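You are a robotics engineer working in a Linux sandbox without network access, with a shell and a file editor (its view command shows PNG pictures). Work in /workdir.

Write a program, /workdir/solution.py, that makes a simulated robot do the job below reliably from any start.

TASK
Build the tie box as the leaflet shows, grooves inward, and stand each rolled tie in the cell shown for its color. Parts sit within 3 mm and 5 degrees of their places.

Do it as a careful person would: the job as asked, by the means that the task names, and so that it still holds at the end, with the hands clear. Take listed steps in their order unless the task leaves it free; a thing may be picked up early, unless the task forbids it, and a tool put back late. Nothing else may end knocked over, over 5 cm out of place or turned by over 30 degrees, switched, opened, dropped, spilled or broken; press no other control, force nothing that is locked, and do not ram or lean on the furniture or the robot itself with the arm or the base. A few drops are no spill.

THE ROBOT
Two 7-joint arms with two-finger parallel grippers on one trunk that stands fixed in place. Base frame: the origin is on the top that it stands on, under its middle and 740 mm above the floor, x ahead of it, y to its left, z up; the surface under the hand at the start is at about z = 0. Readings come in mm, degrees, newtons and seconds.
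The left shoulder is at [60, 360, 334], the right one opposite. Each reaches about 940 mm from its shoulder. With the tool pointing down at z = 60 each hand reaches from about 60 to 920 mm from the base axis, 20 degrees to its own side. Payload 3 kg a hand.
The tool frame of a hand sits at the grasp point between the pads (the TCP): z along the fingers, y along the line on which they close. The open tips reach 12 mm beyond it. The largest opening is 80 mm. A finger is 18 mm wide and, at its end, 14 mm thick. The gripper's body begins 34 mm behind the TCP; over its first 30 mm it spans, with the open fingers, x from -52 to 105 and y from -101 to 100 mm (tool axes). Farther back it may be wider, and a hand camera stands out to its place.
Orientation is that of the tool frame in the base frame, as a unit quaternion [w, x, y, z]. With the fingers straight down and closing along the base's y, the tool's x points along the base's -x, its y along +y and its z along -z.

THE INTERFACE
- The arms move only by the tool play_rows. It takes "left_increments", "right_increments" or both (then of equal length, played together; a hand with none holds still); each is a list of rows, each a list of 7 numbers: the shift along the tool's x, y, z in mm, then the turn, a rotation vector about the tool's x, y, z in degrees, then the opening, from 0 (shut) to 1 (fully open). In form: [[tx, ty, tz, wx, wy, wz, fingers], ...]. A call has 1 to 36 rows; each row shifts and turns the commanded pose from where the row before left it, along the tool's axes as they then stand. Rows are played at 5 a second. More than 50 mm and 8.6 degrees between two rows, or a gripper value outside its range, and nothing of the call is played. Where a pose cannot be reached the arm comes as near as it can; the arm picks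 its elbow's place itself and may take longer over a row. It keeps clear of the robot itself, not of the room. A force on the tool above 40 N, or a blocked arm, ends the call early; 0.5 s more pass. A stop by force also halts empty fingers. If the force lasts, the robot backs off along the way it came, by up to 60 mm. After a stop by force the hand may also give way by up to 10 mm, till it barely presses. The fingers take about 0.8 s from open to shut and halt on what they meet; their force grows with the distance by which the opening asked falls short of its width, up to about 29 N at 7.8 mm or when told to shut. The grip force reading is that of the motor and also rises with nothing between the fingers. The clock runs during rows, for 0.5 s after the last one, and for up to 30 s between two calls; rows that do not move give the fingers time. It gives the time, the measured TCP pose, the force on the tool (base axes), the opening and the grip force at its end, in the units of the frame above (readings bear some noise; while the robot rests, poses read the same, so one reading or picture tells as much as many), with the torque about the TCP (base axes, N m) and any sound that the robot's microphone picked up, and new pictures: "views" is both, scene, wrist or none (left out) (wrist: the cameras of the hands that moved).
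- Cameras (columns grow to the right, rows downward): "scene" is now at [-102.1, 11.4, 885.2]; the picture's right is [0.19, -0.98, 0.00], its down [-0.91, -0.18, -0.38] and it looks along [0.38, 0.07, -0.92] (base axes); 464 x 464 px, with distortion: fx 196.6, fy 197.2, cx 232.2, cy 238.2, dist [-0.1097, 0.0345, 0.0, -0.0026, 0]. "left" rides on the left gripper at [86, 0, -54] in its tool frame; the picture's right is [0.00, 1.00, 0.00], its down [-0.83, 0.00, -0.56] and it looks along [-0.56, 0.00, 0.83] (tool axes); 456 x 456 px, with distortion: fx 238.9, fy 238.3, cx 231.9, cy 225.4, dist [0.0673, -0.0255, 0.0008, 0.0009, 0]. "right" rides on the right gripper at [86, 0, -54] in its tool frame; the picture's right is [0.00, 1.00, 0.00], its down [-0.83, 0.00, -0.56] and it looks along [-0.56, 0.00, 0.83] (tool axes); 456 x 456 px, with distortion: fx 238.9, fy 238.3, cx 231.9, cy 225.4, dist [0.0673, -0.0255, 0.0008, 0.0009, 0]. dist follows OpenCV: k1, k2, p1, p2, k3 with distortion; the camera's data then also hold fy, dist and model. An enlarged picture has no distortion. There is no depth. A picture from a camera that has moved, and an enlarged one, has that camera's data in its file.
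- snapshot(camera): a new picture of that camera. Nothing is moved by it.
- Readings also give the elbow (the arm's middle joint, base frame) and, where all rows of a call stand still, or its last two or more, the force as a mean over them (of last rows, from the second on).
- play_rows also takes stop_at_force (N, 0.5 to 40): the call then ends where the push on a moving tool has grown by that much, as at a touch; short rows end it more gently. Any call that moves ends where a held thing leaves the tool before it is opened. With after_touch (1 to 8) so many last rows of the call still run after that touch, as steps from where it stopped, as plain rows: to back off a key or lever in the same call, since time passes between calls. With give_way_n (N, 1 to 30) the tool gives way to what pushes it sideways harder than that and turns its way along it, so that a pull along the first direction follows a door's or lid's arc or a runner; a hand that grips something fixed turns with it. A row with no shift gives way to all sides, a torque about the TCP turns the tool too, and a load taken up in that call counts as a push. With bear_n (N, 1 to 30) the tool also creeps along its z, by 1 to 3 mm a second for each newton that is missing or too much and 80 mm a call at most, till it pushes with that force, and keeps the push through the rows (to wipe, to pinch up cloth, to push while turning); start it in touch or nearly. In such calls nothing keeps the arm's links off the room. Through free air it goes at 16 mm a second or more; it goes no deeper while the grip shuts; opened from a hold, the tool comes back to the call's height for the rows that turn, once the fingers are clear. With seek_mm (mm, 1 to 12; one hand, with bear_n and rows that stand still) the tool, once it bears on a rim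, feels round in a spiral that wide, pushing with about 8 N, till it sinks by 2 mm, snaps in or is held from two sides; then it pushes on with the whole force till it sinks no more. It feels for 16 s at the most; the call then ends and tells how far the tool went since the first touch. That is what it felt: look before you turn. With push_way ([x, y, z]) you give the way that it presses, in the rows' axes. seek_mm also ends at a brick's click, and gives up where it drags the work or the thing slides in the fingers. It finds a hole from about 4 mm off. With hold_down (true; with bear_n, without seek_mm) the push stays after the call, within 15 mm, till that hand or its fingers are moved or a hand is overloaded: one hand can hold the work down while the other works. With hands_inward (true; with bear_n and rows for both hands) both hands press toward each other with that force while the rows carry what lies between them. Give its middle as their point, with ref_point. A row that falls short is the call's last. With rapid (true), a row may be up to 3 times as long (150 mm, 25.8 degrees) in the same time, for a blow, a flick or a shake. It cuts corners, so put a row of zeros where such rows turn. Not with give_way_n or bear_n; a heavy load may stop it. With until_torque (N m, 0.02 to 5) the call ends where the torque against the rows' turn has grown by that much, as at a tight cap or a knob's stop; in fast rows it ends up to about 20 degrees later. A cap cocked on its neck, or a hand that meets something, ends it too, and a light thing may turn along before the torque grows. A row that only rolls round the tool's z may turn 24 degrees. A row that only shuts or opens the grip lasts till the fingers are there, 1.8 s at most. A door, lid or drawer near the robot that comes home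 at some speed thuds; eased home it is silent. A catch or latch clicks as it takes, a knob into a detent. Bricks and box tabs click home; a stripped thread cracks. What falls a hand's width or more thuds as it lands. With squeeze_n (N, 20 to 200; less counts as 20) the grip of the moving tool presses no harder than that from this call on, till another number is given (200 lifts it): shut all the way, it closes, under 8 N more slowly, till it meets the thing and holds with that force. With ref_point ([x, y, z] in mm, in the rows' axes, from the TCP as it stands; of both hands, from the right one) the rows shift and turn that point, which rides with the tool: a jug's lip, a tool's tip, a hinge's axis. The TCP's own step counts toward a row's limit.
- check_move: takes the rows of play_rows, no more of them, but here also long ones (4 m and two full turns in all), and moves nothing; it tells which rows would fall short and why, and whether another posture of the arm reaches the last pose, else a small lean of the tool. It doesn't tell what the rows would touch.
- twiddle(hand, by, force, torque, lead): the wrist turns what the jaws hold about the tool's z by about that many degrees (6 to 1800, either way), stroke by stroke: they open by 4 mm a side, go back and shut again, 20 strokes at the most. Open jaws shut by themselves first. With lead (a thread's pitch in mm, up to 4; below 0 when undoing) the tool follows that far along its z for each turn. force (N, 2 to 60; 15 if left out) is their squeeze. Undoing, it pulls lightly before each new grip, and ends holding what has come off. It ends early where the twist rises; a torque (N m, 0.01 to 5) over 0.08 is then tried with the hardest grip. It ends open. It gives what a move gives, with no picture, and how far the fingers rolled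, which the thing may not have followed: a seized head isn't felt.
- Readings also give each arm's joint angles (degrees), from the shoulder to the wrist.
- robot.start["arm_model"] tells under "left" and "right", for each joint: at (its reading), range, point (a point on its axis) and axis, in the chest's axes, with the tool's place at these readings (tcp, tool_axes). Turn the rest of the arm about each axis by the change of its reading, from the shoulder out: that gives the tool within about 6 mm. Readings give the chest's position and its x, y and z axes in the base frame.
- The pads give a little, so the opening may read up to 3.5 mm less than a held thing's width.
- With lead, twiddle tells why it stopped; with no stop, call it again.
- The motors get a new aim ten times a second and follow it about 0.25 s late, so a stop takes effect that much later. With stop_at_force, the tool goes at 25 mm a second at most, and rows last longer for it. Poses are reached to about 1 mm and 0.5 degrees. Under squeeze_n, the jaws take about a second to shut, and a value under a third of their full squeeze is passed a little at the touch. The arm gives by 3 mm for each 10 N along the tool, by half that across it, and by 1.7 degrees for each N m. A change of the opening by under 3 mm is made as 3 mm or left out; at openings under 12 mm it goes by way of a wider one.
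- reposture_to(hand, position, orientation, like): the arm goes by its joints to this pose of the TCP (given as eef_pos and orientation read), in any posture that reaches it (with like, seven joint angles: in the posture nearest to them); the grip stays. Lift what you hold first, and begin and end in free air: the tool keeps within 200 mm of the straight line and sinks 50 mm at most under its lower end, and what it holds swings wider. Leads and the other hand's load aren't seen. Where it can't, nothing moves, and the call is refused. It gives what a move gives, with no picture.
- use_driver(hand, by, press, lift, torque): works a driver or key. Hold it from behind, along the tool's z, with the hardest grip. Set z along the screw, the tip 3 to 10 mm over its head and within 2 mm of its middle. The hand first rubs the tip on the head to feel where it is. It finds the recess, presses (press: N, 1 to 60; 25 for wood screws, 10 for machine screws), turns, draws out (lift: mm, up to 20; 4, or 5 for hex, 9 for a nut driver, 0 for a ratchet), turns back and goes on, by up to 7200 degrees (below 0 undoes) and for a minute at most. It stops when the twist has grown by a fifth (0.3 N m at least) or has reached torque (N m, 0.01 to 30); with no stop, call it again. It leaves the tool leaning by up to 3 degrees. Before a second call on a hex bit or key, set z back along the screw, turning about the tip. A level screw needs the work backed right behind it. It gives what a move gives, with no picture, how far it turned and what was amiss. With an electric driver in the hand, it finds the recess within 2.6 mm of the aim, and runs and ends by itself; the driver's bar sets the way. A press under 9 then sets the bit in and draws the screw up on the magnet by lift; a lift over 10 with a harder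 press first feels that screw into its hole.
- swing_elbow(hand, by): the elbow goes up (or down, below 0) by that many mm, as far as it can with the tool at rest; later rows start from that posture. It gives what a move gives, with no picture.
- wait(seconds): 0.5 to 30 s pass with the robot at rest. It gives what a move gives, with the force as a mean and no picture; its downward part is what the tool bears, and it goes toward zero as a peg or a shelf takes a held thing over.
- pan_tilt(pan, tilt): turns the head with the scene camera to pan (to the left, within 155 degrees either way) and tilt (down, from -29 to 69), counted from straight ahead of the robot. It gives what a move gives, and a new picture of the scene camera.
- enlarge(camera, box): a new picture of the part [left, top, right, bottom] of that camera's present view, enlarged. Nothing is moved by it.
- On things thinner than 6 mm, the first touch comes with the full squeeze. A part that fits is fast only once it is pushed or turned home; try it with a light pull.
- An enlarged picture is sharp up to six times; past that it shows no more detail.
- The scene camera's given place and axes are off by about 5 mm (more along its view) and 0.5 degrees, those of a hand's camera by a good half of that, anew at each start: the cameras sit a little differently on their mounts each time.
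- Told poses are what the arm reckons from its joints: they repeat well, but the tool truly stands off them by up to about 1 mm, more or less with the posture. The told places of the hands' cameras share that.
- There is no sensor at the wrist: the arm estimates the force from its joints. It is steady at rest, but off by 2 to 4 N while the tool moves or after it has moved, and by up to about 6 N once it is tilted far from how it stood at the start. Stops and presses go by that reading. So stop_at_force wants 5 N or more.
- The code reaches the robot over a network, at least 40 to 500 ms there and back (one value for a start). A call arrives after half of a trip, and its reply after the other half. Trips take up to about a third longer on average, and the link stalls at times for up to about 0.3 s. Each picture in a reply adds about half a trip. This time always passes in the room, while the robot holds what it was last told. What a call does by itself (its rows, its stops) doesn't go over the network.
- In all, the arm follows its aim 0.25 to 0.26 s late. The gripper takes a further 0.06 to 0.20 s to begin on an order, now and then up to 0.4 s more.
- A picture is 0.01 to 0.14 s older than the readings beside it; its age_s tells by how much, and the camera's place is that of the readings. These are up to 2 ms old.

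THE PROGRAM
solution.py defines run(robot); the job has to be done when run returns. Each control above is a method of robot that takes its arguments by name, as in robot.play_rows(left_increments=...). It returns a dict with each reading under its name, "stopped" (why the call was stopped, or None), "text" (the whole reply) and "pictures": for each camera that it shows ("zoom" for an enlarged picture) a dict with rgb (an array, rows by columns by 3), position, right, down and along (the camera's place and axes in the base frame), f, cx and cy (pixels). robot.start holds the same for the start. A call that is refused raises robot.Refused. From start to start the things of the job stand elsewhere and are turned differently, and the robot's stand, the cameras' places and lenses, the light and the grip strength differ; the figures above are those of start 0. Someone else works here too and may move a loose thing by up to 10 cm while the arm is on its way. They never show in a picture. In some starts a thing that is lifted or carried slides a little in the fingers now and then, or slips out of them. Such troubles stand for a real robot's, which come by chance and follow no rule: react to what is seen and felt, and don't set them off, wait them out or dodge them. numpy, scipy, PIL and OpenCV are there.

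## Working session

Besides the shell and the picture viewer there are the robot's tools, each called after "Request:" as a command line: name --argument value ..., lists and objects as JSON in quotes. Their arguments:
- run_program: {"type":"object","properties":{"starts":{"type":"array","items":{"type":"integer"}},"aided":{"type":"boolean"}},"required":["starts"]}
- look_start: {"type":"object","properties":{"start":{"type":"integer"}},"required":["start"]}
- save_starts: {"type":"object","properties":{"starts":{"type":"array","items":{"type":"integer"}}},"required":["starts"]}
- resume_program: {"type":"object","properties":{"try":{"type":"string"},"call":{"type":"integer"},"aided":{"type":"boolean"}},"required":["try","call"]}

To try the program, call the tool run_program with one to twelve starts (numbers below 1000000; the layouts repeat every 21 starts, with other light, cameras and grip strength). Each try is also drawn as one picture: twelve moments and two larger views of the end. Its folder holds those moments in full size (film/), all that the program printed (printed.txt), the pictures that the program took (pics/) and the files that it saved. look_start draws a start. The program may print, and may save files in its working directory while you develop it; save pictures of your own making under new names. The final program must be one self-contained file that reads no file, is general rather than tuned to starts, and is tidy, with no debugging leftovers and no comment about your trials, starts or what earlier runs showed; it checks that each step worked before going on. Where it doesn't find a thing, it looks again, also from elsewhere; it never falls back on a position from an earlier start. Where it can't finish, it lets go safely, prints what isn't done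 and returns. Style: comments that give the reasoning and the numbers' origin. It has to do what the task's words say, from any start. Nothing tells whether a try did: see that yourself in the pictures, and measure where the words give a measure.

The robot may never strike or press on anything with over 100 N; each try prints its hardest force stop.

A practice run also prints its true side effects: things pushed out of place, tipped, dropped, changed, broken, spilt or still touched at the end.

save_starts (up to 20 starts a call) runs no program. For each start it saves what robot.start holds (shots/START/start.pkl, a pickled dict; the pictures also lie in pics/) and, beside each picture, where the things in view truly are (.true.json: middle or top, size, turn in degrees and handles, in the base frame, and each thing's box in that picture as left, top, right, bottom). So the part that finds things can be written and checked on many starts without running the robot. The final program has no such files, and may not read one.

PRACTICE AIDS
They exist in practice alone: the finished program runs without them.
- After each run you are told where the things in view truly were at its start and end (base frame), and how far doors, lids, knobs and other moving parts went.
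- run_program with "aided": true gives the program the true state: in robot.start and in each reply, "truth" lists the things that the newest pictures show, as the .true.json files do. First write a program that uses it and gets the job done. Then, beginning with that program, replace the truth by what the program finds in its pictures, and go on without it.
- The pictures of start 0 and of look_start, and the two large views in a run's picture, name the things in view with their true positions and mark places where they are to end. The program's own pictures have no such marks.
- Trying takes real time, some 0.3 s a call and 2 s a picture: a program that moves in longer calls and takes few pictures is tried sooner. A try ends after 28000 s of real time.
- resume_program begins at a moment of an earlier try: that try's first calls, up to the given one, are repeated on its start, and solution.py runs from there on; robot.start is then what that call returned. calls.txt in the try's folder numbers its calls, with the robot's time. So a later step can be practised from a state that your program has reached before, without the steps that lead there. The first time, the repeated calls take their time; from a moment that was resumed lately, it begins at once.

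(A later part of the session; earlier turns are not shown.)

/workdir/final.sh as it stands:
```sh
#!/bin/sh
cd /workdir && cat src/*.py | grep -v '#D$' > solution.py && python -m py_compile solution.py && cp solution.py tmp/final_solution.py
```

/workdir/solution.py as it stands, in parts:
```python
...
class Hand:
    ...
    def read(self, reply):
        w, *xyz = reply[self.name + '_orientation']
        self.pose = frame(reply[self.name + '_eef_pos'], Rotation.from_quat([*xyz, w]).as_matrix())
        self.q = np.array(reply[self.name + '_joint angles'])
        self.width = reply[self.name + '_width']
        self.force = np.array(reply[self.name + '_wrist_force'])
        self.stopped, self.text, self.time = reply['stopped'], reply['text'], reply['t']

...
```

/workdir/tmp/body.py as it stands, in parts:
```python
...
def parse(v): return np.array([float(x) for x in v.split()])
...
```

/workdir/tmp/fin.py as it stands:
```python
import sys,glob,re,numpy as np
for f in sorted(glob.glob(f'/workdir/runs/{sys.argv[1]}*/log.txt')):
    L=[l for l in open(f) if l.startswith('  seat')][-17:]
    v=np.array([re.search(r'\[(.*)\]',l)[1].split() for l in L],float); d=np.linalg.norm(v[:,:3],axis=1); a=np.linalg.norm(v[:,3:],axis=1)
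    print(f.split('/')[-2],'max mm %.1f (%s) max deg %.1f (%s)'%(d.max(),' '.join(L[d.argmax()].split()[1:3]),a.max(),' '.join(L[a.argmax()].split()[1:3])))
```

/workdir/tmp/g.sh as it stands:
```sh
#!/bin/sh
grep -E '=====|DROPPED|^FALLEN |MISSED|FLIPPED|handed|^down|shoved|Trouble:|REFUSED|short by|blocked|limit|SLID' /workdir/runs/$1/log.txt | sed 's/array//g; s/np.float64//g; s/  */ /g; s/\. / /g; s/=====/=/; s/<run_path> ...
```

Request:
run_program --starts '[118,119,120,121,122,123,124,125,126,127,128,129]'

```text
start 118: the program ran to its end; ended at 1197 s after 831 calls; force stops 0; side effects: none; picture: runs/047_start118/film.png
truly, at the start (base frame, mm): tie box base middle [274.0, 122.0, 16.0], turned -92.0 degrees; corner post middle [19.0, -138.0, 30.0], turned -123.0 degrees; corner post middle [375.0, -275.0, 30.0], turned -170.0 degrees; corner post middle [228.0, -284.0, 30.0], turned -48.0 degrees; corner post middle [370.0, -346.0, 30.0], turned -130.0 degrees; long wall middle [318.0, 503.0, 33.0], turned -23.0 degrees; long wall middle [304.0, 470.0, 33.0], turned -23.0 degrees; long divider middle [290.0, 436.0, 31.0], turned -23.0 degrees; short wall middle [277.0, 403.0, 33.0], turned -23.0 degrees; short wall middle [263.0, 370.0, 33.0], turned -23.0 degrees; cross divider middle [249.0, 337.0, 31.0], turned -23.0 degrees; cross divider middle [235.0, 304.0, 31.0], turned -23.0 degrees; red silk tie middle [491.0, -210.0, 38.0], turned -175.0 degrees; blue silk tie middle [299.0, -93.0, 38.0], turned 140.0 degrees; yellow silk tie middle [174.0, -152.0, 38.0], turned 73.0 degrees; green silk tie middle [45.0, 107.0, 38.0], turned 104.0 degrees
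truly, at the end (base frame, mm): tie box base middle [290.0, 97.0, 16.0], turned -92.0 degrees; corner post middle [366.0, 204.0, 48.0], turned 178.0 degrees; corner post middle [220.0, 208.0, 48.0], turned -92.0 degrees; corner post middle [359.0, -14.0, 48.0], turned 88.0 degrees; corner post middle [214.0, -9.0, 48.0], turned -1.0 degrees; long wall middle [216.0, 99.0, 43.0], turned -92.0 degrees; long wall middle [363.0, 95.0, 43.0], turned 88.0 degrees; long divider middle [290.0, 97.0, 41.0], turned -92.0 degrees; short wall middle [286.0, -11.0, 43.0], turned -2.0 degrees; short wall middle [293.0, 207.0, 43.0], turned 178.0 degrees; cross divider middle [289.0, 61.0, 41.0], turned -2.0 degrees; cross divider middle [291.0, 133.0, 41.0], turned 178.0 degrees; red silk tie middle [257.0, 169.0, 56.0], turned -57.0 degrees; blue silk tie middle [255.0, 98.0, 56.0], turned -42.0 degrees; yellow silk tie middle [252.0, 27.0, 56.0], turned 22.0 degrees; green silk tie middle [327.0, 167.0, 56.0], turned 102.0 degrees
the left arm was stopped: stopped in row 3 (left hand): the held thing left the tool; the commanded pose is now the measured one; looking again
the left arm was stopped: stopped (left hand): the held thing left the tool; the commanded pose is now the measured one; looking again
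the left arm cannot go there: it falls short; looking again
the left arm was stopped: stopped (left hand): the held thing left the tool; the commanded pose is now the measured one; looking again
The box is built and each tie stands in its cell.

start 119: the program ran to its end; ended at 979 s after 699 calls; force stops 0; side effects: none; picture: runs/047_start119/film.png
truly, at the start (base frame, mm): tie box base middle [287.0, 195.0, 16.0], turned -76.0 degrees; corner post middle [93.0, 26.0, 30.0], turned 114.0 degrees; corner post middle [393.0, -112.0, 30.0], turned 72.0 degrees; corner post middle [70.0, -205.0, 30.0], turned -127.0 degrees; corner post middle [337.0, -275.0, 30.0], turned -3.0 degrees; long wall middle [279.0, 626.0, 33.0], turned -3.0 degrees; long wall middle [278.0, 590.0, 33.0], turned -3.0 degrees; long divider middle [276.0, 554.0, 31.0], turned -3.0 degrees; short wall middle [274.0, 518.0, 33.0], turned -3.0 degrees; short wall middle [272.0, 482.0, 33.0], turned -3.0 degrees; cross divider middle [270.0, 446.0, 31.0], turned -3.0 degrees; cross divider middle [268.0, 410.0, 31.0], turned -3.0 degrees; red silk tie middle [60.0, 120.0, 38.0], turned 87.0 degrees; blue silk tie middle [-27.0, -113.0, 38.0], turned 131.0 degrees; yellow silk tie middle [243.0, -15.0, 38.0], turned 85.0 degrees; green silk tie middle [106.0, -107.0, 38.0], turned 78.0 degrees
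truly, at the end (base frame, mm): tie box base middle [274.0, 98.0, 16.0], turned -75.0 degrees; corner post middle [231.0, -26.0, 48.0], turned 15.0 degrees; corner post middle [176.0, 184.0, 48.0], turned -75.0 degrees; corner post middle [317.0, 221.0, 48.0], turned -165.0 degrees; corner post middle [372.0, 11.0, 48.0], turned 105.0 degrees; long wall middle [344.0, 116.0, 43.0], turned 105.0 degrees; long wall middle [203.0, 79.0, 43.0], turned -75.0 degrees; long divider middle [274.0, 97.0, 41.0], turned -75.0 degrees; short wall middle [247.0, 203.0, 43.0], turned -165.0 degrees; short wall middle [302.0, -7.0, 43.0], turned 15.0 degrees; cross divider middle [265.0, 132.0, 41.0], turned 15.0 degrees; cross divider middle [283.0, 63.0, 41.0], turned 15.0 degrees; red silk tie middle [221.0, 157.0, 56.0], turned 12.0 degrees; blue silk tie middle [238.0, 89.0, 56.0], turned 131.0 degrees; yellow silk tie middle [257.0, 20.0, 56.0], turned -50.0 degrees; green silk tie middle [290.0, 174.0, 56.0], turned -12.0 degrees
the left arm cannot go there: it found no way there; nothing moved; looking again
the left arm cannot go there: it found no way there; nothing moved; looking again
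the left arm cannot go there: no way is free; looking again
The box is built and each tie stands in its cell.

start 120: the program ran to its end; ended at 1007 s after 672 calls; force stops 0; side effects: none; picture: runs/047_start120/film.png
truly, at the start (base frame, mm): tie box base middle [290.0, 200.0, 16.0], turned -90.0 degrees; corner post middle [421.0, 15.0, 30.0], turned 43.0 degrees; corner post middle [439.0, 178.0, 30.0], turned 24.0 degrees; corner post middle [124.0, -98.0, 30.0], turned 60.0 degrees; corner post middle [116.0, 73.0, 30.0], turned 114.0 degrees; long wall middle [302.0, 608.0, 33.0], turned -26.0 degrees; long wall middle [286.0, 575.0, 33.0], turned -26.0 degrees; long divider middle [270.0, 543.0, 31.0], turned -26.0 degrees; short wall middle [254.0, 511.0, 33.0], turned -26.0 degrees; short wall middle [238.0, 479.0, 33.0], turned -26.0 degrees; cross divider middle [222.0, 447.0, 31.0], turned -26.0 degrees; red silk tie middle [316.0, -3.0, 38.0], turned 44.0 degrees; blue silk tie middle [464.0, -198.0, 38.0], turned 4.0 degrees; yellow silk tie middle [209.0, -116.0, 38.0], turned 6.0 degrees; green silk tie middle [216.0, -2.0, 38.0], turned 17.0 degrees; purple silk tie middle [354.0, -102.0, 38.0], turned 76.0 degrees
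truly, at the end (base frame, mm): tie box base middle [320.0, 172.0, 16.0], turned -90.0 degrees; corner post middle [247.0, 280.0, 48.0], turned -91.0 degrees; corner post middle [393.0, 280.0, 48.0], turned -179.0 degrees; corner post middle [393.0, 63.0, 48.0], turned 90.0 degrees; corner post middle [247.0, 63.0, 48.0], turned 0.0 degrees; long wall middle [394.0, 172.0, 43.0], turned 90.0 degrees; long wall middle [247.0, 171.0, 43.0], turned -90.0 degrees; long divider middle [320.0, 171.0, 41.0], turned -90.0 degrees; short wall middle [320.0, 280.0, 43.0], turned 180.0 degrees; short wall middle [320.0, 63.0, 43.0], turned 0.0 degrees; cross divider middle [321.0, 136.0, 41.0], turned 0.0 degrees; cross divider middle [321.0, 207.0, 41.0], turned 0.0 degrees; red silk tie middle [284.0, 242.0, 56.0], turned -32.0 degrees; blue silk tie middle [284.0, 172.0, 56.0], turned 109.0 degrees; yellow silk tie middle [285.0, 101.0, 56.0], turned 36.0 degrees; green silk tie middle [356.0, 244.0, 56.0], turned 152.0 degrees
The box is built and each tie stands in its cell.

start 121: the program ran to its end; ended at 1053 s after 767 calls; force stops 0; side effects: none; picture: runs/047_start121/film.png
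truly, at the start (base frame, mm): tie box base middle [222.0, 293.0, 16.0], turned 89.0 degrees; corner post middle [189.0, 84.0, 30.0], turned -173.0 degrees; corner post middle [81.0, 184.0, 30.0], turned -16.0 degrees; corner post middle [349.0, -211.0, 30.0], turned 60.0 degrees; corner post middle [137.0, -161.0, 30.0], turned -132.0 degrees; long wall middle [262.0, 676.0, 33.0], turned 16.0 degrees; long wall middle [272.0, 641.0, 33.0], turned 16.0 degrees; long divider middle [282.0, 606.0, 31.0], turned 16.0 degrees; short wall middle [292.0, 572.0, 33.0], turned 16.0 degrees; short wall middle [302.0, 537.0, 33.0], turned 16.0 degrees; cross divider middle [311.0, 503.0, 31.0], turned 16.0 degrees; cross divider middle [321.0, 468.0, 31.0], turned 16.0 degrees; red silk tie middle [417.0, -91.0, 38.0], turned -95.0 degrees; blue silk tie middle [272.0, 85.0, 38.0], turned -52.0 degrees; yellow silk tie middle [227.0, -21.0, 38.0], turned -37.0 degrees; green silk tie middle [428.0, 11.0, 38.0], turned -107.0 degrees
truly, at the end (base frame, mm): tie box base middle [271.0, 114.0, 16.0], turned 88.0 degrees; corner post middle [347.0, 220.0, 48.0], turned 178.0 degrees; corner post middle [201.0, 224.0, 48.0], turned -91.0 degrees; corner post middle [194.0, 7.0, 48.0], turned -2.0 degrees; corner post middle [340.0, 2.0, 48.0], turned 88.0 degrees; long wall middle [343.0, 111.0, 43.0], turned 88.0 degrees; long wall middle [197.0, 115.0, 43.0], turned -92.0 degrees; long divider middle [270.0, 113.0, 41.0], turned -92.0 degrees; short wall middle [274.0, 222.0, 43.0], turned 178.0 degrees; short wall middle [266.0, 5.0, 43.0], turned -2.0 degrees; cross divider middle [268.0, 78.0, 41.0], turned -1.0 degrees; cross divider middle [271.0, 149.0, 41.0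], turned -2.0 degrees; red silk tie middle [303.0, 41.0, 56.0], turned -96.0 degrees; blue silk tie middle [306.0, 112.0, 56.0], turned 172.0 degrees; yellow silk tie middle [307.0, 183.0, 56.0], turned 37.0 degrees; green silk tie middle [232.0, 44.0, 56.0], turned 116.0 degrees
The box is built and each tie stands in its cell.

start 122: the program ran to its end; ended at 1036 s after 659 calls; force stops 0; side effects: none; picture: runs/047_start122/film.png
truly, at the start (base frame, mm): tie box base middle [319.0, 154.0, 16.0], turned -90.0 degrees; corner post middle [187.0, -70.0, 30.0], turned 50.0 degrees; corner post middle [143.0, 26.0, 30.0], turned -178.0 degrees; corner post middle [257.0, -163.0, 30.0], turned -168.0 degrees; corner post middle [549.0, -185.0, 30.0], turned 34.0 degrees; long wall middle [362.0, 542.0, 33.0], turned -21.0 degrees; long wall middle [349.0, 508.0, 33.0], turned -21.0 degrees; long divider middle [336.0, 475.0, 31.0], turned -21.0 degrees; short wall middle [324.0, 441.0, 33.0], turned -21.0 degrees; short wall middle [311.0, 408.0, 33.0], turned -21.0 degrees; cross divider middle [298.0, 374.0, 31.0], turned -21.0 degrees; cross divider middle [285.0, 340.0, 31.0], turned -21.0 degrees; red silk tie middle [161.0, -252.0, 38.0], turned 94.0 degrees; blue silk tie middle [164.0, 92.0, 38.0], turned 31.0 degrees; yellow silk tie middle [412.0, -399.0, 38.0], turned 114.0 degrees; green silk tie middle [187.0, -378.0, 38.0], turned -2.0 degrees
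truly, at the end (base frame, mm): tie box base middle [319.0, 154.0, 16.0], turned -90.0 degrees; corner post middle [392.0, 46.0, 48.0], turned 90.0 degrees; corner post middle [245.0, 262.0, 48.0], turned -91.0 degrees; corner post middle [246.0, 46.0, 48.0], turned 0.0 degrees; corner post middle [392.0, 263.0, 48.0], turned -180.0 degrees; long wall middle [392.0, 154.0, 43.0], turned 90.0 degrees; long wall middle [245.0, 154.0, 43.0], turned -90.0 degrees; long divider middle [319.0, 154.0, 41.0], turned -90.0 degrees; short wall middle [319.0, 45.0, 43.0], turned 0.0 degrees; short wall middle [318.0, 263.0, 43.0], turned -180.0 degrees; cross divider middle [319.0, 189.0, 41.0], turned 0.0 degrees; cross divider middle [319.0, 119.0, 41.0], turned -180.0 degrees; red silk tie middle [282.0, 224.0, 56.0], turned -41.0 degrees; blue silk tie middle [284.0, 154.0, 56.0], turned 91.0 degrees; yellow silk tie middle [283.0, 83.0, 56.0], turned 129.0 degrees; green silk tie middle [354.0, 225.0, 56.0], turned 28.0 degrees
The box is built and each tie stands in its cell.

start 123: the program ran to its end; ended at 1352 s after 781 calls; force stops 0; side effects: none; picture: runs/047_start123/film.png
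truly, at the start (base frame, mm): tie box base middle [319.0, 204.0, 16.0], turned -99.0 degrees; corner post middle [315.0, -49.0, 30.0], turned 90.0 degrees; corner post middle [416.0, -279.0, 30.0], turned 66.0 degrees; corner post middle [173.0, 145.0, 30.0], turned -100.0 degrees; corner post middle [164.0, -240.0, 30.0], turned -146.0 degrees; long wall middle [317.0, 604.0, 33.0], turned -22.0 degrees; long wall middle [303.0, 570.0, 33.0], turned -22.0 degrees; long divider middle [289.0, 537.0, 31.0], turned -22.0 degrees; short wall middle [276.0, 504.0, 33.0], turned -22.0 degrees; short wall middle [262.0, 470.0, 33.0], turned -22.0 degrees; cross divider middle [249.0, 437.0, 31.0], turned -22.0 degrees; cross divider middle [235.0, 404.0, 31.0], turned -22.0 degrees; red silk tie middle [232.0, -33.0, 38.0], turned -37.0 degrees; blue silk tie middle [396.0, -23.0, 38.0], turned -131.0 degrees; yellow silk tie middle [498.0, -246.0, 38.0], turned -180.0 degrees; green silk tie middle [399.0, -194.0, 38.0], turned 161.0 degrees
truly, at the end (base frame, mm): tie box base middle [308.0, 199.0, 16.0], turned -99.0 degrees; corner post middle [252.0, 317.0, 48.0], turned -99.0 degrees; corner post middle [364.0, 80.0, 48.0], turned 81.0 degrees; corner post middle [397.0, 295.0, 48.0], turned 172.0 degrees; corner post middle [220.0, 103.0, 48.0], turned -10.0 degrees; long wall middle [236.0, 210.0, 43.0], turned -98.0 degrees; long wall middle [381.0, 188.0, 43.0], turned 81.0 degrees; long divider middle [308.0, 199.0, 41.0], turned -98.0 degrees; short wall middle [324.0, 306.0, 43.0], turned 171.0 degrees; short wall middle [292.0, 91.0, 43.0], turned -9.0 degrees; cross divider middle [304.0, 164.0, 41.0], turned -9.0 degrees; cross divider middle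 [314.0, 234.0, 41.0], turned 171.0 degrees; red silk tie middle [283.0, 274.0, 56.0], turned -135.0 degrees; blue silk tie middle [273.0, 205.0, 56.0], turned -155.0 degrees; yellow silk tie middle [262.0, 134.0, 56.0], turned -3.0 degrees; green silk tie middle [353.0, 264.0, 56.0], turned 166.0 degrees
the left arm was stopped: stopped in row 4 (left hand): the held thing left the tool; the commanded pose is now the measured one; looking again
the right arm was stopped: stopped (right hand): the held thing left the tool; the commanded pose is now the measured one; looking again
The box is built and each tie stands in its cell.

start 124: the program ran to its end; ended at 1190 s after 685 calls; force stops 0; side effects: none; picture: runs/047_start124/film.png
truly, at the start (base frame, mm): tie box base middle [330.0, 212.0, 16.0], turned -91.0 degrees; corner post middle [59.0, -242.0, 30.0], turned 6.0 degrees; corner post middle [88.0, -40.0, 30.0], turned 161.0 degrees; corner post middle [335.0, -221.0, 30.0], turned -41.0 degrees; corner post middle [312.0, 26.0, 30.0], turned 139.0 degrees; long wall middle [286.0, 634.0, 33.0], turned 15.0 degrees; long wall middle [295.0, 599.0, 33.0], turned 15.0 degrees; long divider middle [304.0, 564.0, 31.0], turned 15.0 degrees; short wall middle [314.0, 530.0, 33.0], turned 15.0 degrees; short wall middle [323.0, 495.0, 33.0], turned 15.0 degrees; cross divider middle [333.0, 460.0, 31.0], turned 15.0 degrees; cross divider middle [342.0, 425.0, 31.0], turned 15.0 degrees; red silk tie middle [353.0, -97.0, 38.0], turned 73.0 degrees; blue silk tie middle [160.0, 277.0, 38.0], turned -111.0 degrees; yellow silk tie middle [571.0, -195.0, 38.0], turned -172.0 degrees; green silk tie middle [433.0, 26.0, 38.0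], turned 19.0 degrees
truly, at the end (base frame, mm): tie box base middle [331.0, 212.0, 16.0], turned -91.0 degrees; corner post middle [260.0, 323.0, 48.0], turned -93.0 degrees; corner post middle [407.0, 319.0, 48.0], turned 179.0 degrees; corner post middle [401.0, 102.0, 48.0], turned 89.0 degrees; corner post middle [255.0, 105.0, 48.0], turned -1.0 degrees; long wall middle [404.0, 210.0, 43.0], turned 89.0 degrees; long wall middle [257.0, 214.0, 43.0], turned -91.0 degrees; long divider middle [330.0, 212.0, 41.0], turned -92.0 degrees; short wall middle [334.0, 321.0, 43.0], turned 178.0 degrees; short wall middle [327.0, 103.0, 43.0], turned -1.0 degrees; cross divider middle [329.0, 176.0, 41.0], turned -2.0 degrees; cross divider middle [331.0, 247.0, 41.0], turned -2.0 degrees; red silk tie middle [296.0, 284.0, 56.0], turned -63.0 degrees; blue silk tie middle [294.0, 212.0, 56.0], turned 142.0 degrees; yellow silk tie middle [292.0, 142.0, 56.0], turned -82.0 degrees; green silk tie middle [368.0, 283.0, 56.0], turned 3.0 degrees
the left arm cannot go there: it found no way there; nothing moved; looking again
the right arm cannot go there: it found no way there; nothing moved; looking again
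The box is built and each tie stands in its cell.

start 125: the program ran to its end; ended at 1119 s after 709 calls; force stops 0; side effects: none; picture: runs/047_start125/film.png
truly, at the start (base frame, mm): tie box base middle [233.0, 252.0, 16.0], turned -88.0 degrees; corner post middle [60.0, 215.0, 30.0], turned -10.0 degrees; corner post middle [398.0, 258.0, 30.0], turned 86.0 degrees; corner post middle [414.0, 149.0, 30.0], turned 116.0 degrees; corner post middle [50.0, 137.0, 30.0], turned 52.0 degrees; long wall middle [182.0, 673.0, 33.0], turned -25.0 degrees; long wall middle [167.0, 640.0, 33.0], turned -25.0 degrees; long divider middle [151.0, 608.0, 31.0], turned -25.0 degrees; short wall middle [136.0, 575.0, 33.0], turned -25.0 degrees; short wall middle [120.0, 543.0, 33.0], turned -25.0 degrees; cross divider middle [105.0, 510.0, 31.0], turned -25.0 degrees; red silk tie middle [314.0, 7.0, 38.0], turned -71.0 degrees; blue silk tie middle [404.0, -127.0, 38.0], turned -30.0 degrees; yellow silk tie middle [64.0, -98.0, 38.0], turned 48.0 degrees; green silk tie middle [257.0, -172.0, 38.0], turned 40.0 degrees; purple silk tie middle [108.0, 1.0, 38.0], turned 124.0 degrees
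truly, at the end (base frame, mm): tie box base middle [290.0, 106.0, 16.0], turned -89.0 degrees; corner post middle [365.0, -1.0, 48.0], turned 91.0 degrees; corner post middle [219.0, -4.0, 48.0], turned 1.0 degrees; corner post middle [215.0, 213.0, 48.0], turned -90.0 degrees; corner post middle [361.0, 217.0, 48.0], turned -179.0 degrees; long wall middle [363.0, 107.0, 43.0], turned 91.0 degrees; long wall middle [217.0, 104.0, 43.0], turned -89.0 degrees; long divider middle [290.0, 106.0, 41.0], turned 91.0 degrees; short wall middle [288.0, 215.0, 43.0], turned -179.0 degrees; short wall middle [292.0, -3.0, 43.0], turned 1.0 degrees; cross divider middle [291.0, 70.0, 41.0], turned -179.0 degrees; cross divider middle [290.0, 141.0, 41.0], turned -179.0 degrees; red silk tie middle [254.0, 176.0, 56.0], turned -85.0 degrees; blue silk tie middle [255.0, 106.0, 56.0], turned -29.0 degrees; yellow silk tie middle [255.0, 34.0, 56.0], turned 124.0 degrees; green silk tie middle [324.0, 177.0, 56.0], turned 26.0 degrees
the right arm cannot go there: it falls short; looking again
The box is built and each tie stands in its cell.

start 126: the program ran to its end; ended at 1161 s after 705 calls; force stops 0; side effects: none; picture: runs/047_start126/film.png
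truly, at the start (base frame, mm): tie box base middle [250.0, 161.0, 16.0], turned -88.0 degrees; corner post middle [451.0, -249.0, 30.0], turned 171.0 degrees; corner post middle [42.0, 163.0, 30.0], turned -38.0 degrees; corner post middle [507.0, -265.0, 30.0], turned 143.0 degrees; corner post middle [431.0, -12.0, 30.0], turned 69.0 degrees; long wall middle [268.0, 572.0, 33.0], turned 24.0 degrees; long wall middle [283.0, 539.0, 33.0], turned 24.0 degrees; long divider middle [297.0, 507.0, 31.0], turned 24.0 degrees; short wall middle [312.0, 474.0, 33.0], turned 24.0 degrees; short wall middle [327.0, 441.0, 33.0], turned 24.0 degrees; cross divider middle [342.0, 408.0, 31.0], turned 24.0 degrees; cross divider middle [356.0, 375.0, 31.0], turned 24.0 degrees; red silk tie middle [372.0, -37.0, 38.0], turned -178.0 degrees; blue silk tie middle [214.0, -342.0, 38.0], turned 130.0 degrees; yellow silk tie middle [200.0, -96.0, 38.0], turned 9.0 degrees; green silk tie middle [351.0, -129.0, 38.0], turned 119.0 degrees
truly, at the end (base frame, mm): tie box base middle [292.0, 108.0, 16.0], turned -87.0 degrees; corner post middle [224.0, -3.0, 48.0], turned 3.0 degrees; corner post middle [214.0, 213.0, 48.0], turned -89.0 degrees; corner post middle [360.0, 221.0, 48.0], turned -175.0 degrees; corner post middle [370.0, 3.0, 48.0], turned 93.0 degrees; long wall middle [365.0, 112.0, 43.0], turned 93.0 degrees; long wall middle [218.0, 105.0, 43.0], turned -87.0 degrees; long divider middle [291.0, 108.0, 41.0], turned -87.0 degrees; short wall middle [286.0, 217.0, 43.0], turned -177.0 degrees; short wall middle [297.0, 0.0, 43.0], turned 3.0 degrees; cross divider middle [290.0, 143.0, 41.0], turned 3.0 degrees; cross divider middle [293.0, 73.0, 41.0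], turned 3.0 degrees; red silk tie middle [252.0, 177.0, 56.0], turned 95.0 degrees; blue silk tie middle [256.0, 107.0, 56.0], turned -33.0 degrees; yellow silk tie middle [260.0, 35.0, 56.0], turned 12.0 degrees; green silk tie middle [324.0, 181.0, 56.0], turned 32.0 degrees
The box is built and each tie stands in its cell.

start 127: the program ran to its end; ended at 992 s after 715 calls; force stops 0; side effects: none; picture: runs/047_start127/film.png
truly, at the start (base frame, mm): tie box base middle [248.0, 124.0, 16.0], turned -113.0 degrees; corner post middle [271.0, -78.0, 30.0], turned -92.0 degrees; corner post middle [399.0, -108.0, 30.0], turned -172.0 degrees; corner post middle [94.0, -98.0, 30.0], turned 119.0 degrees; corner post middle [231.0, -146.0, 30.0], turned -16.0 degrees; long wall middle [276.0, 550.0, 33.0], turned -9.0 degrees; long wall middle [271.0, 515.0, 33.0], turned -9.0 degrees; long divider middle [265.0, 479.0, 31.0], turned -9.0 degrees; short wall middle [259.0, 444.0, 33.0], turned -9.0 degrees; short wall middle [254.0, 408.0, 33.0], turned -9.0 degrees; cross divider middle [248.0, 372.0, 31.0], turned -9.0 degrees; cross divider middle [242.0, 337.0, 31.0], turned -9.0 degrees; red silk tie middle [515.0, -304.0, 38.0], turned -62.0 degrees; blue silk tie middle [261.0, -331.0, 38.0], turned -110.0 degrees; yellow silk tie middle [415.0, -275.0, 38.0], turned 18.0 degrees; green silk tie middle [444.0, -43.0, 38.0], turned -171.0 degrees
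truly, at the end (base frame, mm): tie box base middle [305.0, 128.0, 16.0], turned -115.0 degrees; corner post middle [283.0, 257.0, 48.0], turned -115.0 degrees; corner post middle [193.0, 60.0, 48.0], turned -24.0 degrees; corner post middle [416.0, 196.0, 48.0], turned 155.0 degrees; corner post middle [325.0, -2.0, 48.0], turned 65.0 degrees; long wall middle [371.0, 96.0, 43.0], turned 65.0 degrees; long wall middle [238.0, 159.0, 43.0], turned -115.0 degrees; long divider middle [304.0, 128.0, 41.0], turned -115.0 degrees; short wall middle [350.0, 226.0, 43.0], turned 155.0 degrees; short wall middle [258.0, 29.0, 43.0], turned -25.0 degrees; cross divider middle [289.0, 95.0, 41.0], turned -25.0 degrees; cross divider middle [319.0, 160.0, 41.0], turned 155.0 degrees; red silk tie middle [301.0, 207.0, 56.0], turned -12.0 degrees; blue silk tie middle [272.0, 143.0, 56.0], turned 150.0 degrees; yellow silk tie middle [242.0, 79.0, 56.0], turned 38.0 degrees; green silk tie middle [365.0, 178.0, 56.0], turned -122.0 degrees
lost sight of the base; looking again
the left arm cannot go there: it falls short; looking again
the left arm cannot go there: it falls short; looking again
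The box is built and each tie stands in its cell.

start 128: the program ran to its end; ended at 989 s after 635 calls; force stops 0; side effects: none; picture: runs/047_start128/film.png
truly, at the start (base frame, mm): tie box base middle [281.0, 215.0, 16.0], turned -97.0 degrees; corner post middle [419.0, 96.0, 30.0], turned 21.0 degrees; corner post middle [44.0, 165.0, 30.0], turned 89.0 degrees; corner post middle [301.0, -216.0, 30.0], turned 149.0 degrees; corner post middle [405.0, -29.0, 30.0], turned -80.0 degrees; long wall middle [360.0, 601.0, 33.0], turned -34.0 degrees; long wall middle [340.0, 571.0, 33.0], turned -34.0 degrees; long divider middle [320.0, 541.0, 31.0], turned -34.0 degrees; short wall middle [299.0, 511.0, 33.0], turned -34.0 degrees; short wall middle [279.0, 481.0, 33.0], turned -34.0 degrees; cross divider middle [259.0, 452.0, 31.0], turned -34.0 degrees; cross divider middle [239.0, 422.0, 31.0], turned -34.0 degrees; red silk tie middle [234.0, -325.0, 38.0], turned 16.0 degrees; blue silk tie middle [104.0, -47.0, 38.0], turned -120.0 degrees; yellow silk tie middle [268.0, -111.0, 38.0], turned -99.0 degrees; green silk tie middle [161.0, -160.0, 38.0], turned -88.0 degrees
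truly, at the end (base frame, mm): tie box base middle [309.0, 188.0, 16.0], turned -95.0 degrees; corner post middle [391.0, 290.0, 48.0], turned 174.0 degrees; corner post middle [227.0, 86.0, 48.0], turned -5.0 degrees; corner post middle [372.0, 73.0, 48.0], turned 85.0 degrees; corner post middle [246.0, 303.0, 48.0], turned -97.0 degrees; long wall middle [236.0, 194.0, 43.0], turned -95.0 degrees; long wall middle [381.0, 181.0, 43.0], turned 85.0 degrees; long divider middle [308.0, 187.0, 41.0], turned -95.0 degrees; short wall middle [299.0, 80.0, 43.0], turned -5.0 degrees; short wall middle [318.0, 297.0, 43.0], turned 175.0 degrees; cross divider middle [306.0, 152.0, 41.0], turned 175.0 degrees; cross divider middle [311.0, 223.0, 41.0], turned -5.0 degrees; red silk tie middle [279.0, 261.0, 56.0], turned -49.0 degrees; blue silk tie middle [273.0, 190.0, 56.0], turned -125.0 degrees; yellow silk tie middle [266.0, 120.0, 56.0], turned -74.0 degrees; green silk tie middle [349.0, 254.0, 56.0], turned -79.0 degrees
The box is built and each tie stands in its cell.

start 129: the program ran to its end; ended at 1056 s after 651 calls; force stops 0; side effects: none; picture: runs/047_start129/film.png
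truly, at the start (base frame, mm): tie box base middle [301.0, 207.0, 16.0], turned -93.0 degrees; corner post middle [436.0, -73.0, 30.0], turned -50.0 degrees; corner post middle [442.0, 67.0, 30.0], turned 140.0 degrees; corner post middle [410.0, -194.0, 30.0], turned 65.0 degrees; corner post middle [45.0, -80.0, 30.0], turned -57.0 degrees; long wall middle [201.0, 629.0, 33.0], turned 21.0 degrees; long wall middle [214.0, 596.0, 33.0], turned 21.0 degrees; long divider middle [226.0, 562.0, 31.0], turned 21.0 degrees; short wall middle [239.0, 528.0, 33.0], turned 21.0 degrees; short wall middle [252.0, 494.0, 33.0], turned 21.0 degrees; cross divider middle [264.0, 461.0, 31.0], turned 21.0 degrees; cross divider middle [277.0, 427.0, 31.0], turned 21.0 degrees; red silk tie middle [267.0, -266.0, 38.0], turned -169.0 degrees; blue silk tie middle [113.0, 238.0, 38.0], turned 173.0 degrees; yellow silk tie middle [508.0, -152.0, 38.0], turned -142.0 degrees; green silk tie middle [137.0, -31.0, 38.0], turned 176.0 degrees
truly, at the end (base frame, mm): tie box base middle [317.0, 191.0, 16.0], turned -93.0 degrees; corner post middle [238.0, 87.0, 48.0], turned -3.0 degrees; corner post middle [251.0, 304.0, 48.0], turned -93.0 degrees; corner post middle [397.0, 295.0, 48.0], turned 177.0 degrees; corner post middle [384.0, 78.0, 48.0], turned 86.0 degrees; long wall middle [244.0, 196.0, 43.0], turned -93.0 degrees; long wall middle [391.0, 187.0, 43.0], turned 86.0 degrees; long divider middle [318.0, 191.0, 41.0], turned -93.0 degrees; short wall middle [324.0, 299.0, 43.0], turned 177.0 degrees; short wall middle [311.0, 83.0, 43.0], turned -4.0 degrees; cross divider middle [320.0, 227.0, 41.0], turned -4.0 degrees; cross divider middle [315.0, 156.0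, 41.0], turned -4.0 degrees; red silk tie middle [286.0, 265.0, 56.0], turned 142.0 degrees; blue silk tie middle [282.0, 192.0, 56.0], turned 110.0 degrees; yellow silk tie middle [277.0, 122.0, 56.0], turned -70.0 degrees; green silk tie middle [358.0, 260.0, 56.0], turned 23.0 degrees
The box is built and each tie stands in its cell.
```

```bash
cd /workdir && python tmp/fin.py 047; tmp/g.sh 047_start123 170; grep -n "short" runs/047_start127/log.txt | grep rows | cut -c1-330; grep -n "out of reach" runs/04[67]_*/log.txt | cut -c1-330
```

```text
047_start118 max mm 1.4 (purple tie) max deg 0.9 (corner post)
047_start119 max mm 1.5 (blue tie) max deg 0.4 (corner post)
047_start120 max mm 1.1 (green tie) max deg 1.6 (corner post)
047_start121 max mm 1.1 (corner post) max deg 0.8 (corner post)
047_start122 max mm 0.9 (long wall) max deg 0.7 (corner post)
047_start123 max mm 1.2 (long wall) max deg 1.6 (corner post)
047_start124 max mm 1.5 (long wall) max deg 1.1 (corner post)
047_start125 max mm 1.5 (purple tie) max deg 1.0 (corner post)
047_start126 max mm 1.1 (white tie) max deg 2.4 (corner post)
047_start127 max mm 1.4 (corner post) max deg 0.6 (corner post)
047_start128 max mm 1.6 (green tie) max deg 1.5 (corner post)
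047_start129 max mm 1.5 (long divider) max deg 0.3 (long wall)
= slide [108.5 -73 0 ] [-15.48 -25.7 -0.01]
= slide [108.5 -73 0 ] [-14.93 -26.02 0 ]
= corner post right 6 lean 0 [ 0 0 51.] [-108.5 73 ] [ 78 17 -1 134 0 29 -2.] [64 48 -1 78 1 55 70.]
= corner post left 6 lean 0 [ 0 0 51.] [108.5 73 ] [ 61 48 0 80 -0 52 -143.] [ 49 2 -6 154 0 24 -146.]
= corner post right 33 lean 0 [ 0 0 51.] [-108.5 -73 ] [ 52 4 -1 156 0 20 52.] [ 42 50 42 88 -38 57 -77.]
= corner post right 79 lean 50 [ 0 0 55.6] [108.5 -73 ] [ 12 -3 32 166 9 67 1.] [ 82 17 3 134 -66 58 -35.]
= long wall left 68 lean 10 [16 0 40.] [ 0 73.] [-74 -9 42 168 49 19 79.] [ 35 -6 -8 161 -21 30 -53.]
= long wall left 84 lean 10 [16 0 40.] [ 0 -73.] [-66 -3 28 164 36 17 85.] [ 11 -2 15 159 -153 -22 -98.]
Trouble: the left arm was stopped: stopped in row 4 (left hand): the held thing left the tool; the commanded pose is now the measured one
DROPPED long wall [332.2 596 110.4]
FALLEN long wall 0.20 (([319.18, 600.66, 32.47]), ([ 0., -0., 1.]), (-22.756694308455273))
= long wall left 83 lean 10 [16 0 40.] [ 0 -73.] [-63 -3 26 164 36 17 85.] [ 9 -2 17 159 -152 -22 -98.]
#334 reposture_to REFUSED it found no way there; nothing moved [ -55.17 -11.2 39.12 164.5 -100.23 -12.23 28 ]
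= short wall left 97 lean 0 [19.5 0 40 ] [108.5 0 ] [ -91 12 76 155 150 -25 -191.] [ 39 -5 8 162 2 24 37.]
#394 reposture_to REFUSED it found no way there; nothing moved [ -41.17 -4.87 45.6 154.01 94.46 3.72 -101.13]
= short wall left 98 lean 10 [-19.5 0 40 ] [-108.5 0 ] [ -50 3 -5 158 -150 -20 -107.] [ 9 -15 2 169 2 35 1.]
#445 reposture_to REFUSED it found no way there; nothing moved [ -14.9 -5.23 -16.38 161.09 -103.02 -3.4 -65.13]
= long divider left 67 lean 30 [-6.5 0 36 ] [0 0.] [-35 -4 6 163 -33 45 -23.] [ 59 -8 -17 163 -37 49 -26.]
= cross divider left 116 lean 0 [-27 0 36.] [35.5 0 ] [-88 11 81 159 150 -21 -2.] [ 37 -10 -1 168 -0 22 -152.]
= cross divider left 208 lean 10 [27 0 36.] [-35.5 0 ] [ -60 4 56 164 160 -24 -188.] [ 95 12 -77 149 -150 -20 -17.]
= green tie right 16 lean 0 [ 0 0 66.] [-71 35.5] [ 13 -2 13 160 2 22 -185.] [ 66 34 -1 93 1 53 -152.]
= purple tie right 42 lean -18 [ 0 0 67.85] [ 0 35.5] [ 50 25 34 131 -48 14 34.] [ 60 19 3 123 -22 24 46.]
= white tie left 37 lean 20 [ 0 0 68.05] [71 35.5] [ 77 13 9 136 21 45 40.] [ 44 -6 -1 149 -5 57 -8.]
= red tie right 23 lean 20 [ 0 0 68.05] [-71 -35.5] [ 61 3 -0 148 7 48 10.] [ 71 28 -3 106 30 39 100.]
= blue tie right 11 lean 0 [ 0 0 66.] [ 0 -35.5] [ 42 10 3 142 -1 28 -119.] [ 68 21 2 115 -1 44 -71.]
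= yellow tie right 16 lean 0 [ 0 0 66.] [ 71 -35.5] [ 8 7 7 147 -2 26 46.] [ 71 11 -3 130 1 39 -149.]
Trouble: the right arm was stopped: stopped (right hand): the held thing left the tool; the commanded pose is now the measured one
DROPPED yellow tie [292.9 -1.1 185.9]
= yellow tie right 16 lean 0 [ 0 0 66.] [ 71 -35.5] [ 61 3 -5 153 1 24 -185.] [ 71 11 -4 130 1 39 -149.]
906:#574 t777 rows l 3 [  38.5 -225.6   92.7] F [ 0.2 -0.2  1.8] T [ 0.11 -0.04 -0.01] w 66.1 left hand out of reach, approached as far as the arm can: row 2 (row 2: the arm would meet the robot's body; short by 7.0 mm and 0.0 degrees) left joints allow a turn about the tool's z of: [40.0, -20.0] 
950:#595 t805 rows l 4 [  45.9 -221.4   86.5] F [-0.6  0.5  2.6] T [ 0.11 -0.22  0.05] w 66.1 left hand out of reach, approached as far as the arm can: row 3 (row 3: the arm would meet the robot's body; short by 3.0 mm and 0.0 degrees) left joints allow a turn about the tool's z of: [0.0, -40.0] 
runs/046_start113/log.txt:849:#507 t708 rows l 3 [  50.2 -224.5   94.3] F [-1.4 -1.5  0.1] T [ 0.02 -0.25  0.03] w 66.2 left hand out of reach, approached as far as the arm can: row 2 (row 2: the arm would meet the robot's body; short by 8.0 mm and 0.0 degrees) left joints allow a turn about the tool's z of: [40.0, -30.0] 
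runs/046_start113/log.txt:900:#526 t734 rows l 3 [  50.9 -218.9   89.8] F [-1.7 -1.4  0.4] T [ 0.1  -0.36  0.05] w 66.2 left hand out of reach, approached as far as the arm can: row 2 (row 2: the arm would meet the robot's body; short by 4.0 mm and 0.0 degrees) left joints allow a turn about the tool's z of: [20.0, -60.0] 
runs/046_start97/log.txt:1257:#737 t1048 rows l 3 [  86.8 -223.7   92.1] F [0.2 0.  0. ] T [ 0.03 -0.02  0.1 ] w 65.3 left hand out of reach, approached as far as the arm can: row 2 (row 2: the arm would meet the robot's body; short by 6.0 mm and 0.0 degrees) left joints allow a turn about the tool's z of: [40.0, -30.0] 
runs/047_start118/log.txt:1028:#655 t926 rows l 3 [  89.7 -222.3   92.2] F [-2.3 -0.1 -0.2] T [-0.08 -0.11  0.08] w 66.1 left hand out of reach, approached as far as the arm can: row 2 (row 2: the arm would meet the robot's body; short by 6.0 mm and 0.0 degrees) left joints allow a turn about the tool's z of: [50.0, -30.0] 
runs/047_start125/log.txt:251:#195 t292 rows r 3 [ 59.7 215.   99.6] F [-0.8 -1.4  1.7] T [ 0.08 -0.08  0.15] w 38.0 right hand out of reach, approached as far as the arm can: row 1 (row 1: the arm would meet the robot's body; short by 10.0 mm and 0.0 degrees) right joints allow a turn about the tool's z of: [30.0, -40.0] 
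runs/047_start127/log.txt:906:#574 t777 rows l 3 [  38.5 -225.6   92.7] F [ 0.2 -0.2  1.8] T [ 0.11 -0.04 -0.01] w 66.1 left hand out of reach, approached as far as the arm can: row 2 (row 2: the arm would meet the robot's body; short by 7.0 mm and 0.0 degrees) left joints allow a turn about the tool's z of: [40.0, -20.0] 
runs/047_start127/log.txt:950:#595 t805 rows l 4 [  45.9 -221.4   86.5] F [-0.6  0.5  2.6] T [ 0.11 -0.22  0.05] w 66.1 left hand out of reach, approached as far as the arm can: row 3 (row 3: the arm would meet the robot's body; short by 3.0 mm and 0.0 degrees) left joints allow a turn about the tool's z of: [0.0, -40.0] 
```

```bash
cd /workdir && ./final.sh && wc solution.py && awk 'length>140{print FILENAME": "FNR": "length}' solution.py; grep -nE "log\(|traceback|pickle|open\(|#D|truth" solution.py; python -m pyflakes solution.py 2>&1 | head; python - <<'E'
import ast,re,collections
s=open('solution.py').read(); t=ast.parse(s)
words=collections.Counter(re.findall(r'[A-Za-z_]\w*',s))
for n in ast.walk(t):
    if isinstance(n,(ast.FunctionDef,ast.ClassDef)) and words[n.name]<2: print('unused def',n.name)
for n in t.body:
    if isinstance(n,ast.Assign):
        for x in ast.walk(n.targets[0]):
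            if isinstance(x,ast.Name) and words[x.id]<2: print('unused const',x.id)
    if isinstance(n,(ast.Import,ast.ImportFrom)):
        for a in n.names:
            if words[(a.asname or a.name)]<2: print('unused import',a.name)
for f in ast.walk(t):
    if isinstance(f,ast.FunctionDef):
        st={x.id for x in ast.walk(f) if isinstance(x,ast.Name) and isinstance(x.ctx,ast.Store)}|{a.arg for a in f.args.args}
        ld={x.id for x in ast.walk(f) if isinstance(x,ast.Name) and isinstance(x.ctx,ast.Load)}
        u=st-ld-{'_','self'}
        if u: print('unused local',f.name,u)
attrs=collections.Counter()
for x in ast.walk(t):
    if isinstance(x,ast.Attribute) and isinstance(x.ctx,ast.Load): attrs[x.attr]+=1
for x in ast.walk(t):
    if isinstance(x,ast.Attribute) and isinstance(x.ctx,ast.Store) and not attrs[x.attr]: print('unused attr',x.attr)
E
grep -niE "trial|earlier|start [0-9]|runs? |tried|practice|simulat" solution.py | cut -c1-170
```

```text
  2636  18569 145920 solution.py
520:        """log(red / green), log(blue / green) and log(brightness) for each pixel."""
521:        logs = np.log(cv2.GaussianBlur(self.rgb, (0, 0), 1) + 3)
874:# log(red / green), log(blue / green), the tolerance of these two, and the range of log(brightness).
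1095:    top = np.log(picture.sample(picture.rgb.max(-1), pixels) + 3).reshape(len(span), -1)
python3.13: No module named pyflakes
unused local explain {'hidden'}
371:        The line is as steep as the pads' plane allows, or else it runs along the fingers.
787:PEG = np.array([108.5, 73])  # the pegs stand at the four mirror images of this point; the walls run between them
1038:    Returns the points that have one, the normals, the edges' places along these, and the directions of all edges tried.
1080:    tried, good = np.vstack([m[3] for m in matches]), np.vstack([m[3][:len(m[0])] for m in matches])[agreeing]
1081:    few = 4 + len(tried) / 12    # so few points of a direction prove nothing
1082:    by_direction = ((good ** 2).sum(0) + few) / ((tried ** 2).sum(0) + few)
1083:    return pose, min(len(good) / max(len(tried), 1), by_direction[:2].min() + .1), 4 * len(good)
1089:    Returns the pose and how well the edges there run round it: 0.55 to 0.8 on a tie, under 0.25 elsewhere.
```

```bash
cd /workdir && sed -n 1,135p solution.py
```

```text
"""Builds the tie box of the leaflet and stands the six ties in their cells.

Things are found by their colours in the scene camera's pictures, and measured by their edges in those of the hands'
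cameras.  Each part is then taken, brought into line with its place while one picture shows both, pushed home by feel
and measured again.  A part that has been moved, or has slipped out, is searched for and taken anew.

All lengths are in mm and all angles in degrees.  Poses are 4 x 4 matrices in the robot's base frame.
"""
import contextlib
import copy
import functools
import itertools
import re

import cv2
import numpy as np
from scipy.optimize import least_squares, linear_sum_assignment
from scipy.signal import fftconvolve
from scipy.spatial.transform import Rotation


class Trouble(Exception):
    """A step did not work; the caller looks again and retries, or gives up."""


# ---------------------------------------------------------------------------------------------- poses

def rot(axis, angle):
    """Rotation matrices about axis 0, 1 or 2, for one angle or an array of them."""
    a = np.radians(angle)
    i, j = (axis + 1) % 3, (axis + 2) % 3
    R = np.zeros(np.shape(a) + (3, 3))
    R[..., axis, axis] = 1
    R[..., i, i] = R[..., j, j] = np.cos(a)
    R[..., j, i] = np.sin(a)
    R[..., i, j] = -np.sin(a)
    return R


def frame(position=(0, 0, 0), R=np.eye(3)):
    T = np.eye(4)
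    T[:3, :3], T[:3, 3] = R, position
    return T


def upright(x, y, z=0, yaw=0):
    return frame((x, y, z), rot(2, yaw))


def raised(T, dz):
    return frame((0, 0, dz)) @ T


def inv(T):
    return frame(-T[:3, :3].T @ T[:3, 3], T[:3, :3].T)


def apply(T, points):
    return np.asarray(points, float) @ T[:3, :3].T + T[:3, 3]


def motion(v):
    """The pose of a shift v[:3] and a rotation vector v[3:]."""
    return frame(v[:3], Rotation.from_rotvec(v[3:], degrees=True).as_matrix())


def difference(A, B):
    """Shift and rotation vector that lead from pose A to pose B, in A's axes."""
    D = inv(A) @ B
    return np.r_[D[:3, 3], Rotation.from_matrix(D[:3, :3]).as_rotvec(degrees=True)]


def stages(A, B):
    """The motion that takes pose A to pose B, in four even stages from none to all of it."""
    return np.array([A @ motion(share * difference(A, B)) @ inv(A) for share in np.linspace(0, 1, 4)])


def yaw_of(T):
    return np.degrees(np.arctan2(T[1, 0], T[0, 0]))


def level(T, z=0):
    return upright(T[0, 3], T[1, 3], z, yaw_of(T))


def tilt_of(T):
    return np.degrees(np.arccos(np.clip(T[2, 2], -1, 1)))


def norm(v):
    return np.sqrt(np.square(v).sum(-1))


class Solid:
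    """A box of half sizes `half` round `pose`, its upright edges rounded by `radius` (so also a cylinder)."""

    def __init__(self, pose, half, radius=0):
        self.pose, self.half, self.radius = pose, np.array(half, float), radius
        self.middle, self.extent = pose[:3, 3], np.abs(pose[:3, :3]) @ self.half    # of an upright box round it

    def moved(self, T):
        return Solid(T @ self.pose, self.half, self.radius)

    def distance(self, points):
        d = np.abs((points - self.middle) @ self.pose[:3, :3]) - self.half
        a, b = d[..., 0] + self.radius, d[..., 1] + self.radius
        side = np.hypot(np.maximum(a, 0), np.maximum(b, 0)) + np.minimum(np.maximum(a, b), 0) - self.radius
        return np.hypot(np.maximum(side, 0), np.maximum(d[..., 2], 0)) + np.minimum(np.maximum(side, d[..., 2]), 0)

    def entry(self, eye, points, grow):
        """At what share of the way from the eye to each point the solid, grown by `grow`, is met; infinite if never.

        Round solids count as octagons.
        """
        axes, half = self.pose[:3, :3], self.half + grow
        if self.radius:
            axes = np.c_[axes, axes[:, :2] @ [[1, 1], [1, -1]] / 2 ** .5]
            half = np.r_[half, [(self.half[:2].sum() - 2 * self.radius) / 2 ** .5 + self.radius + grow] * 2]
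        start, way = ((eye - self.middle) @ axes)[:, None], axes.T @ (points - eye).T + 1e-9
        t0, t1 = (-half[:, None] - start) / way, (half[:, None] - start) / way
        enter, leave = np.minimum(t0, t1).max(0), np.maximum(t0, t1).min(0)
        return np.where((enter < leave) & (leave > 0), enter, np.inf)

    def hides(self, eye, points, grow):
        return self.entry(eye, points, grow) < 1


def block(xs, ys, zs, radius=0):
    """The solid between the given bounds."""
    bounds = np.array([xs, ys, zs], float)
    return Solid(frame(bounds.mean(1)), np.abs(bounds[:, 1] - bounds[:, 0]) / 2, radius)


# ---------------------------------------------------------------------------------------------- the arms
```

```bash
cd /workdir && grep -n "def explain" -B6 -A14 solution.py | cut -c1-160
```

```text
920-    def __init__(self, pictures):
921-        self.pictures, self.tints = pictures, [tints(picture) for picture in pictures]
922-        pixels = lattice(*[np.arange(1.5, len(pictures[0].rgb) + 8, 4)] * 2, [0])[:, 1::-1]
923-        self.grounds = [picture.on_level(pixels, 0) for picture in pictures]
924-        self.hidden = [covered(picture, ground, [], 0) for picture, ground in zip(pictures, self.grounds)]
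925-
926:    def explain(self, solids):
927-        for picture, ground, hidden in zip(self.pictures, self.grounds, self.hidden):
928-            for solid in solids:
929-                hidden |= solid.hides(picture.eye, ground, 4)
930-
931-    def level(self, colour, z):
932-        """How much each cell of the grid, at height z, looks like the colour, and whether it is seen at all."""
933-        total = np.zeros(GRID.shape, np.float32)
934-        for picture, tint, hidden in zip(self.pictures, self.tints, self.hidden):
935-            side = round(len(hidden) ** .5)
936-            seen = cv2.resize(1 - hidden.reshape(side, side).astype(np.float32), None, fx=4, fy=4)[:len(tint), :len(tint)]
937-            corner = np.r_[GRID[0, 0], z] - picture.eye
938-            rays = picture.pose[:3, :3].T @ np.c_[(0, CELL, 0), (CELL, 0, 0), corner]
939-            lens = np.array([[picture.f, 0, picture.centre[0]], [0, picture.f, picture.centre[1]], [0, 0, 1]])
940-            warped = cv2.warpPerspective(np.dstack([likeness(tint, colour) * seen, seen]), lens @ rays, GRID.shape[1::-1],
```

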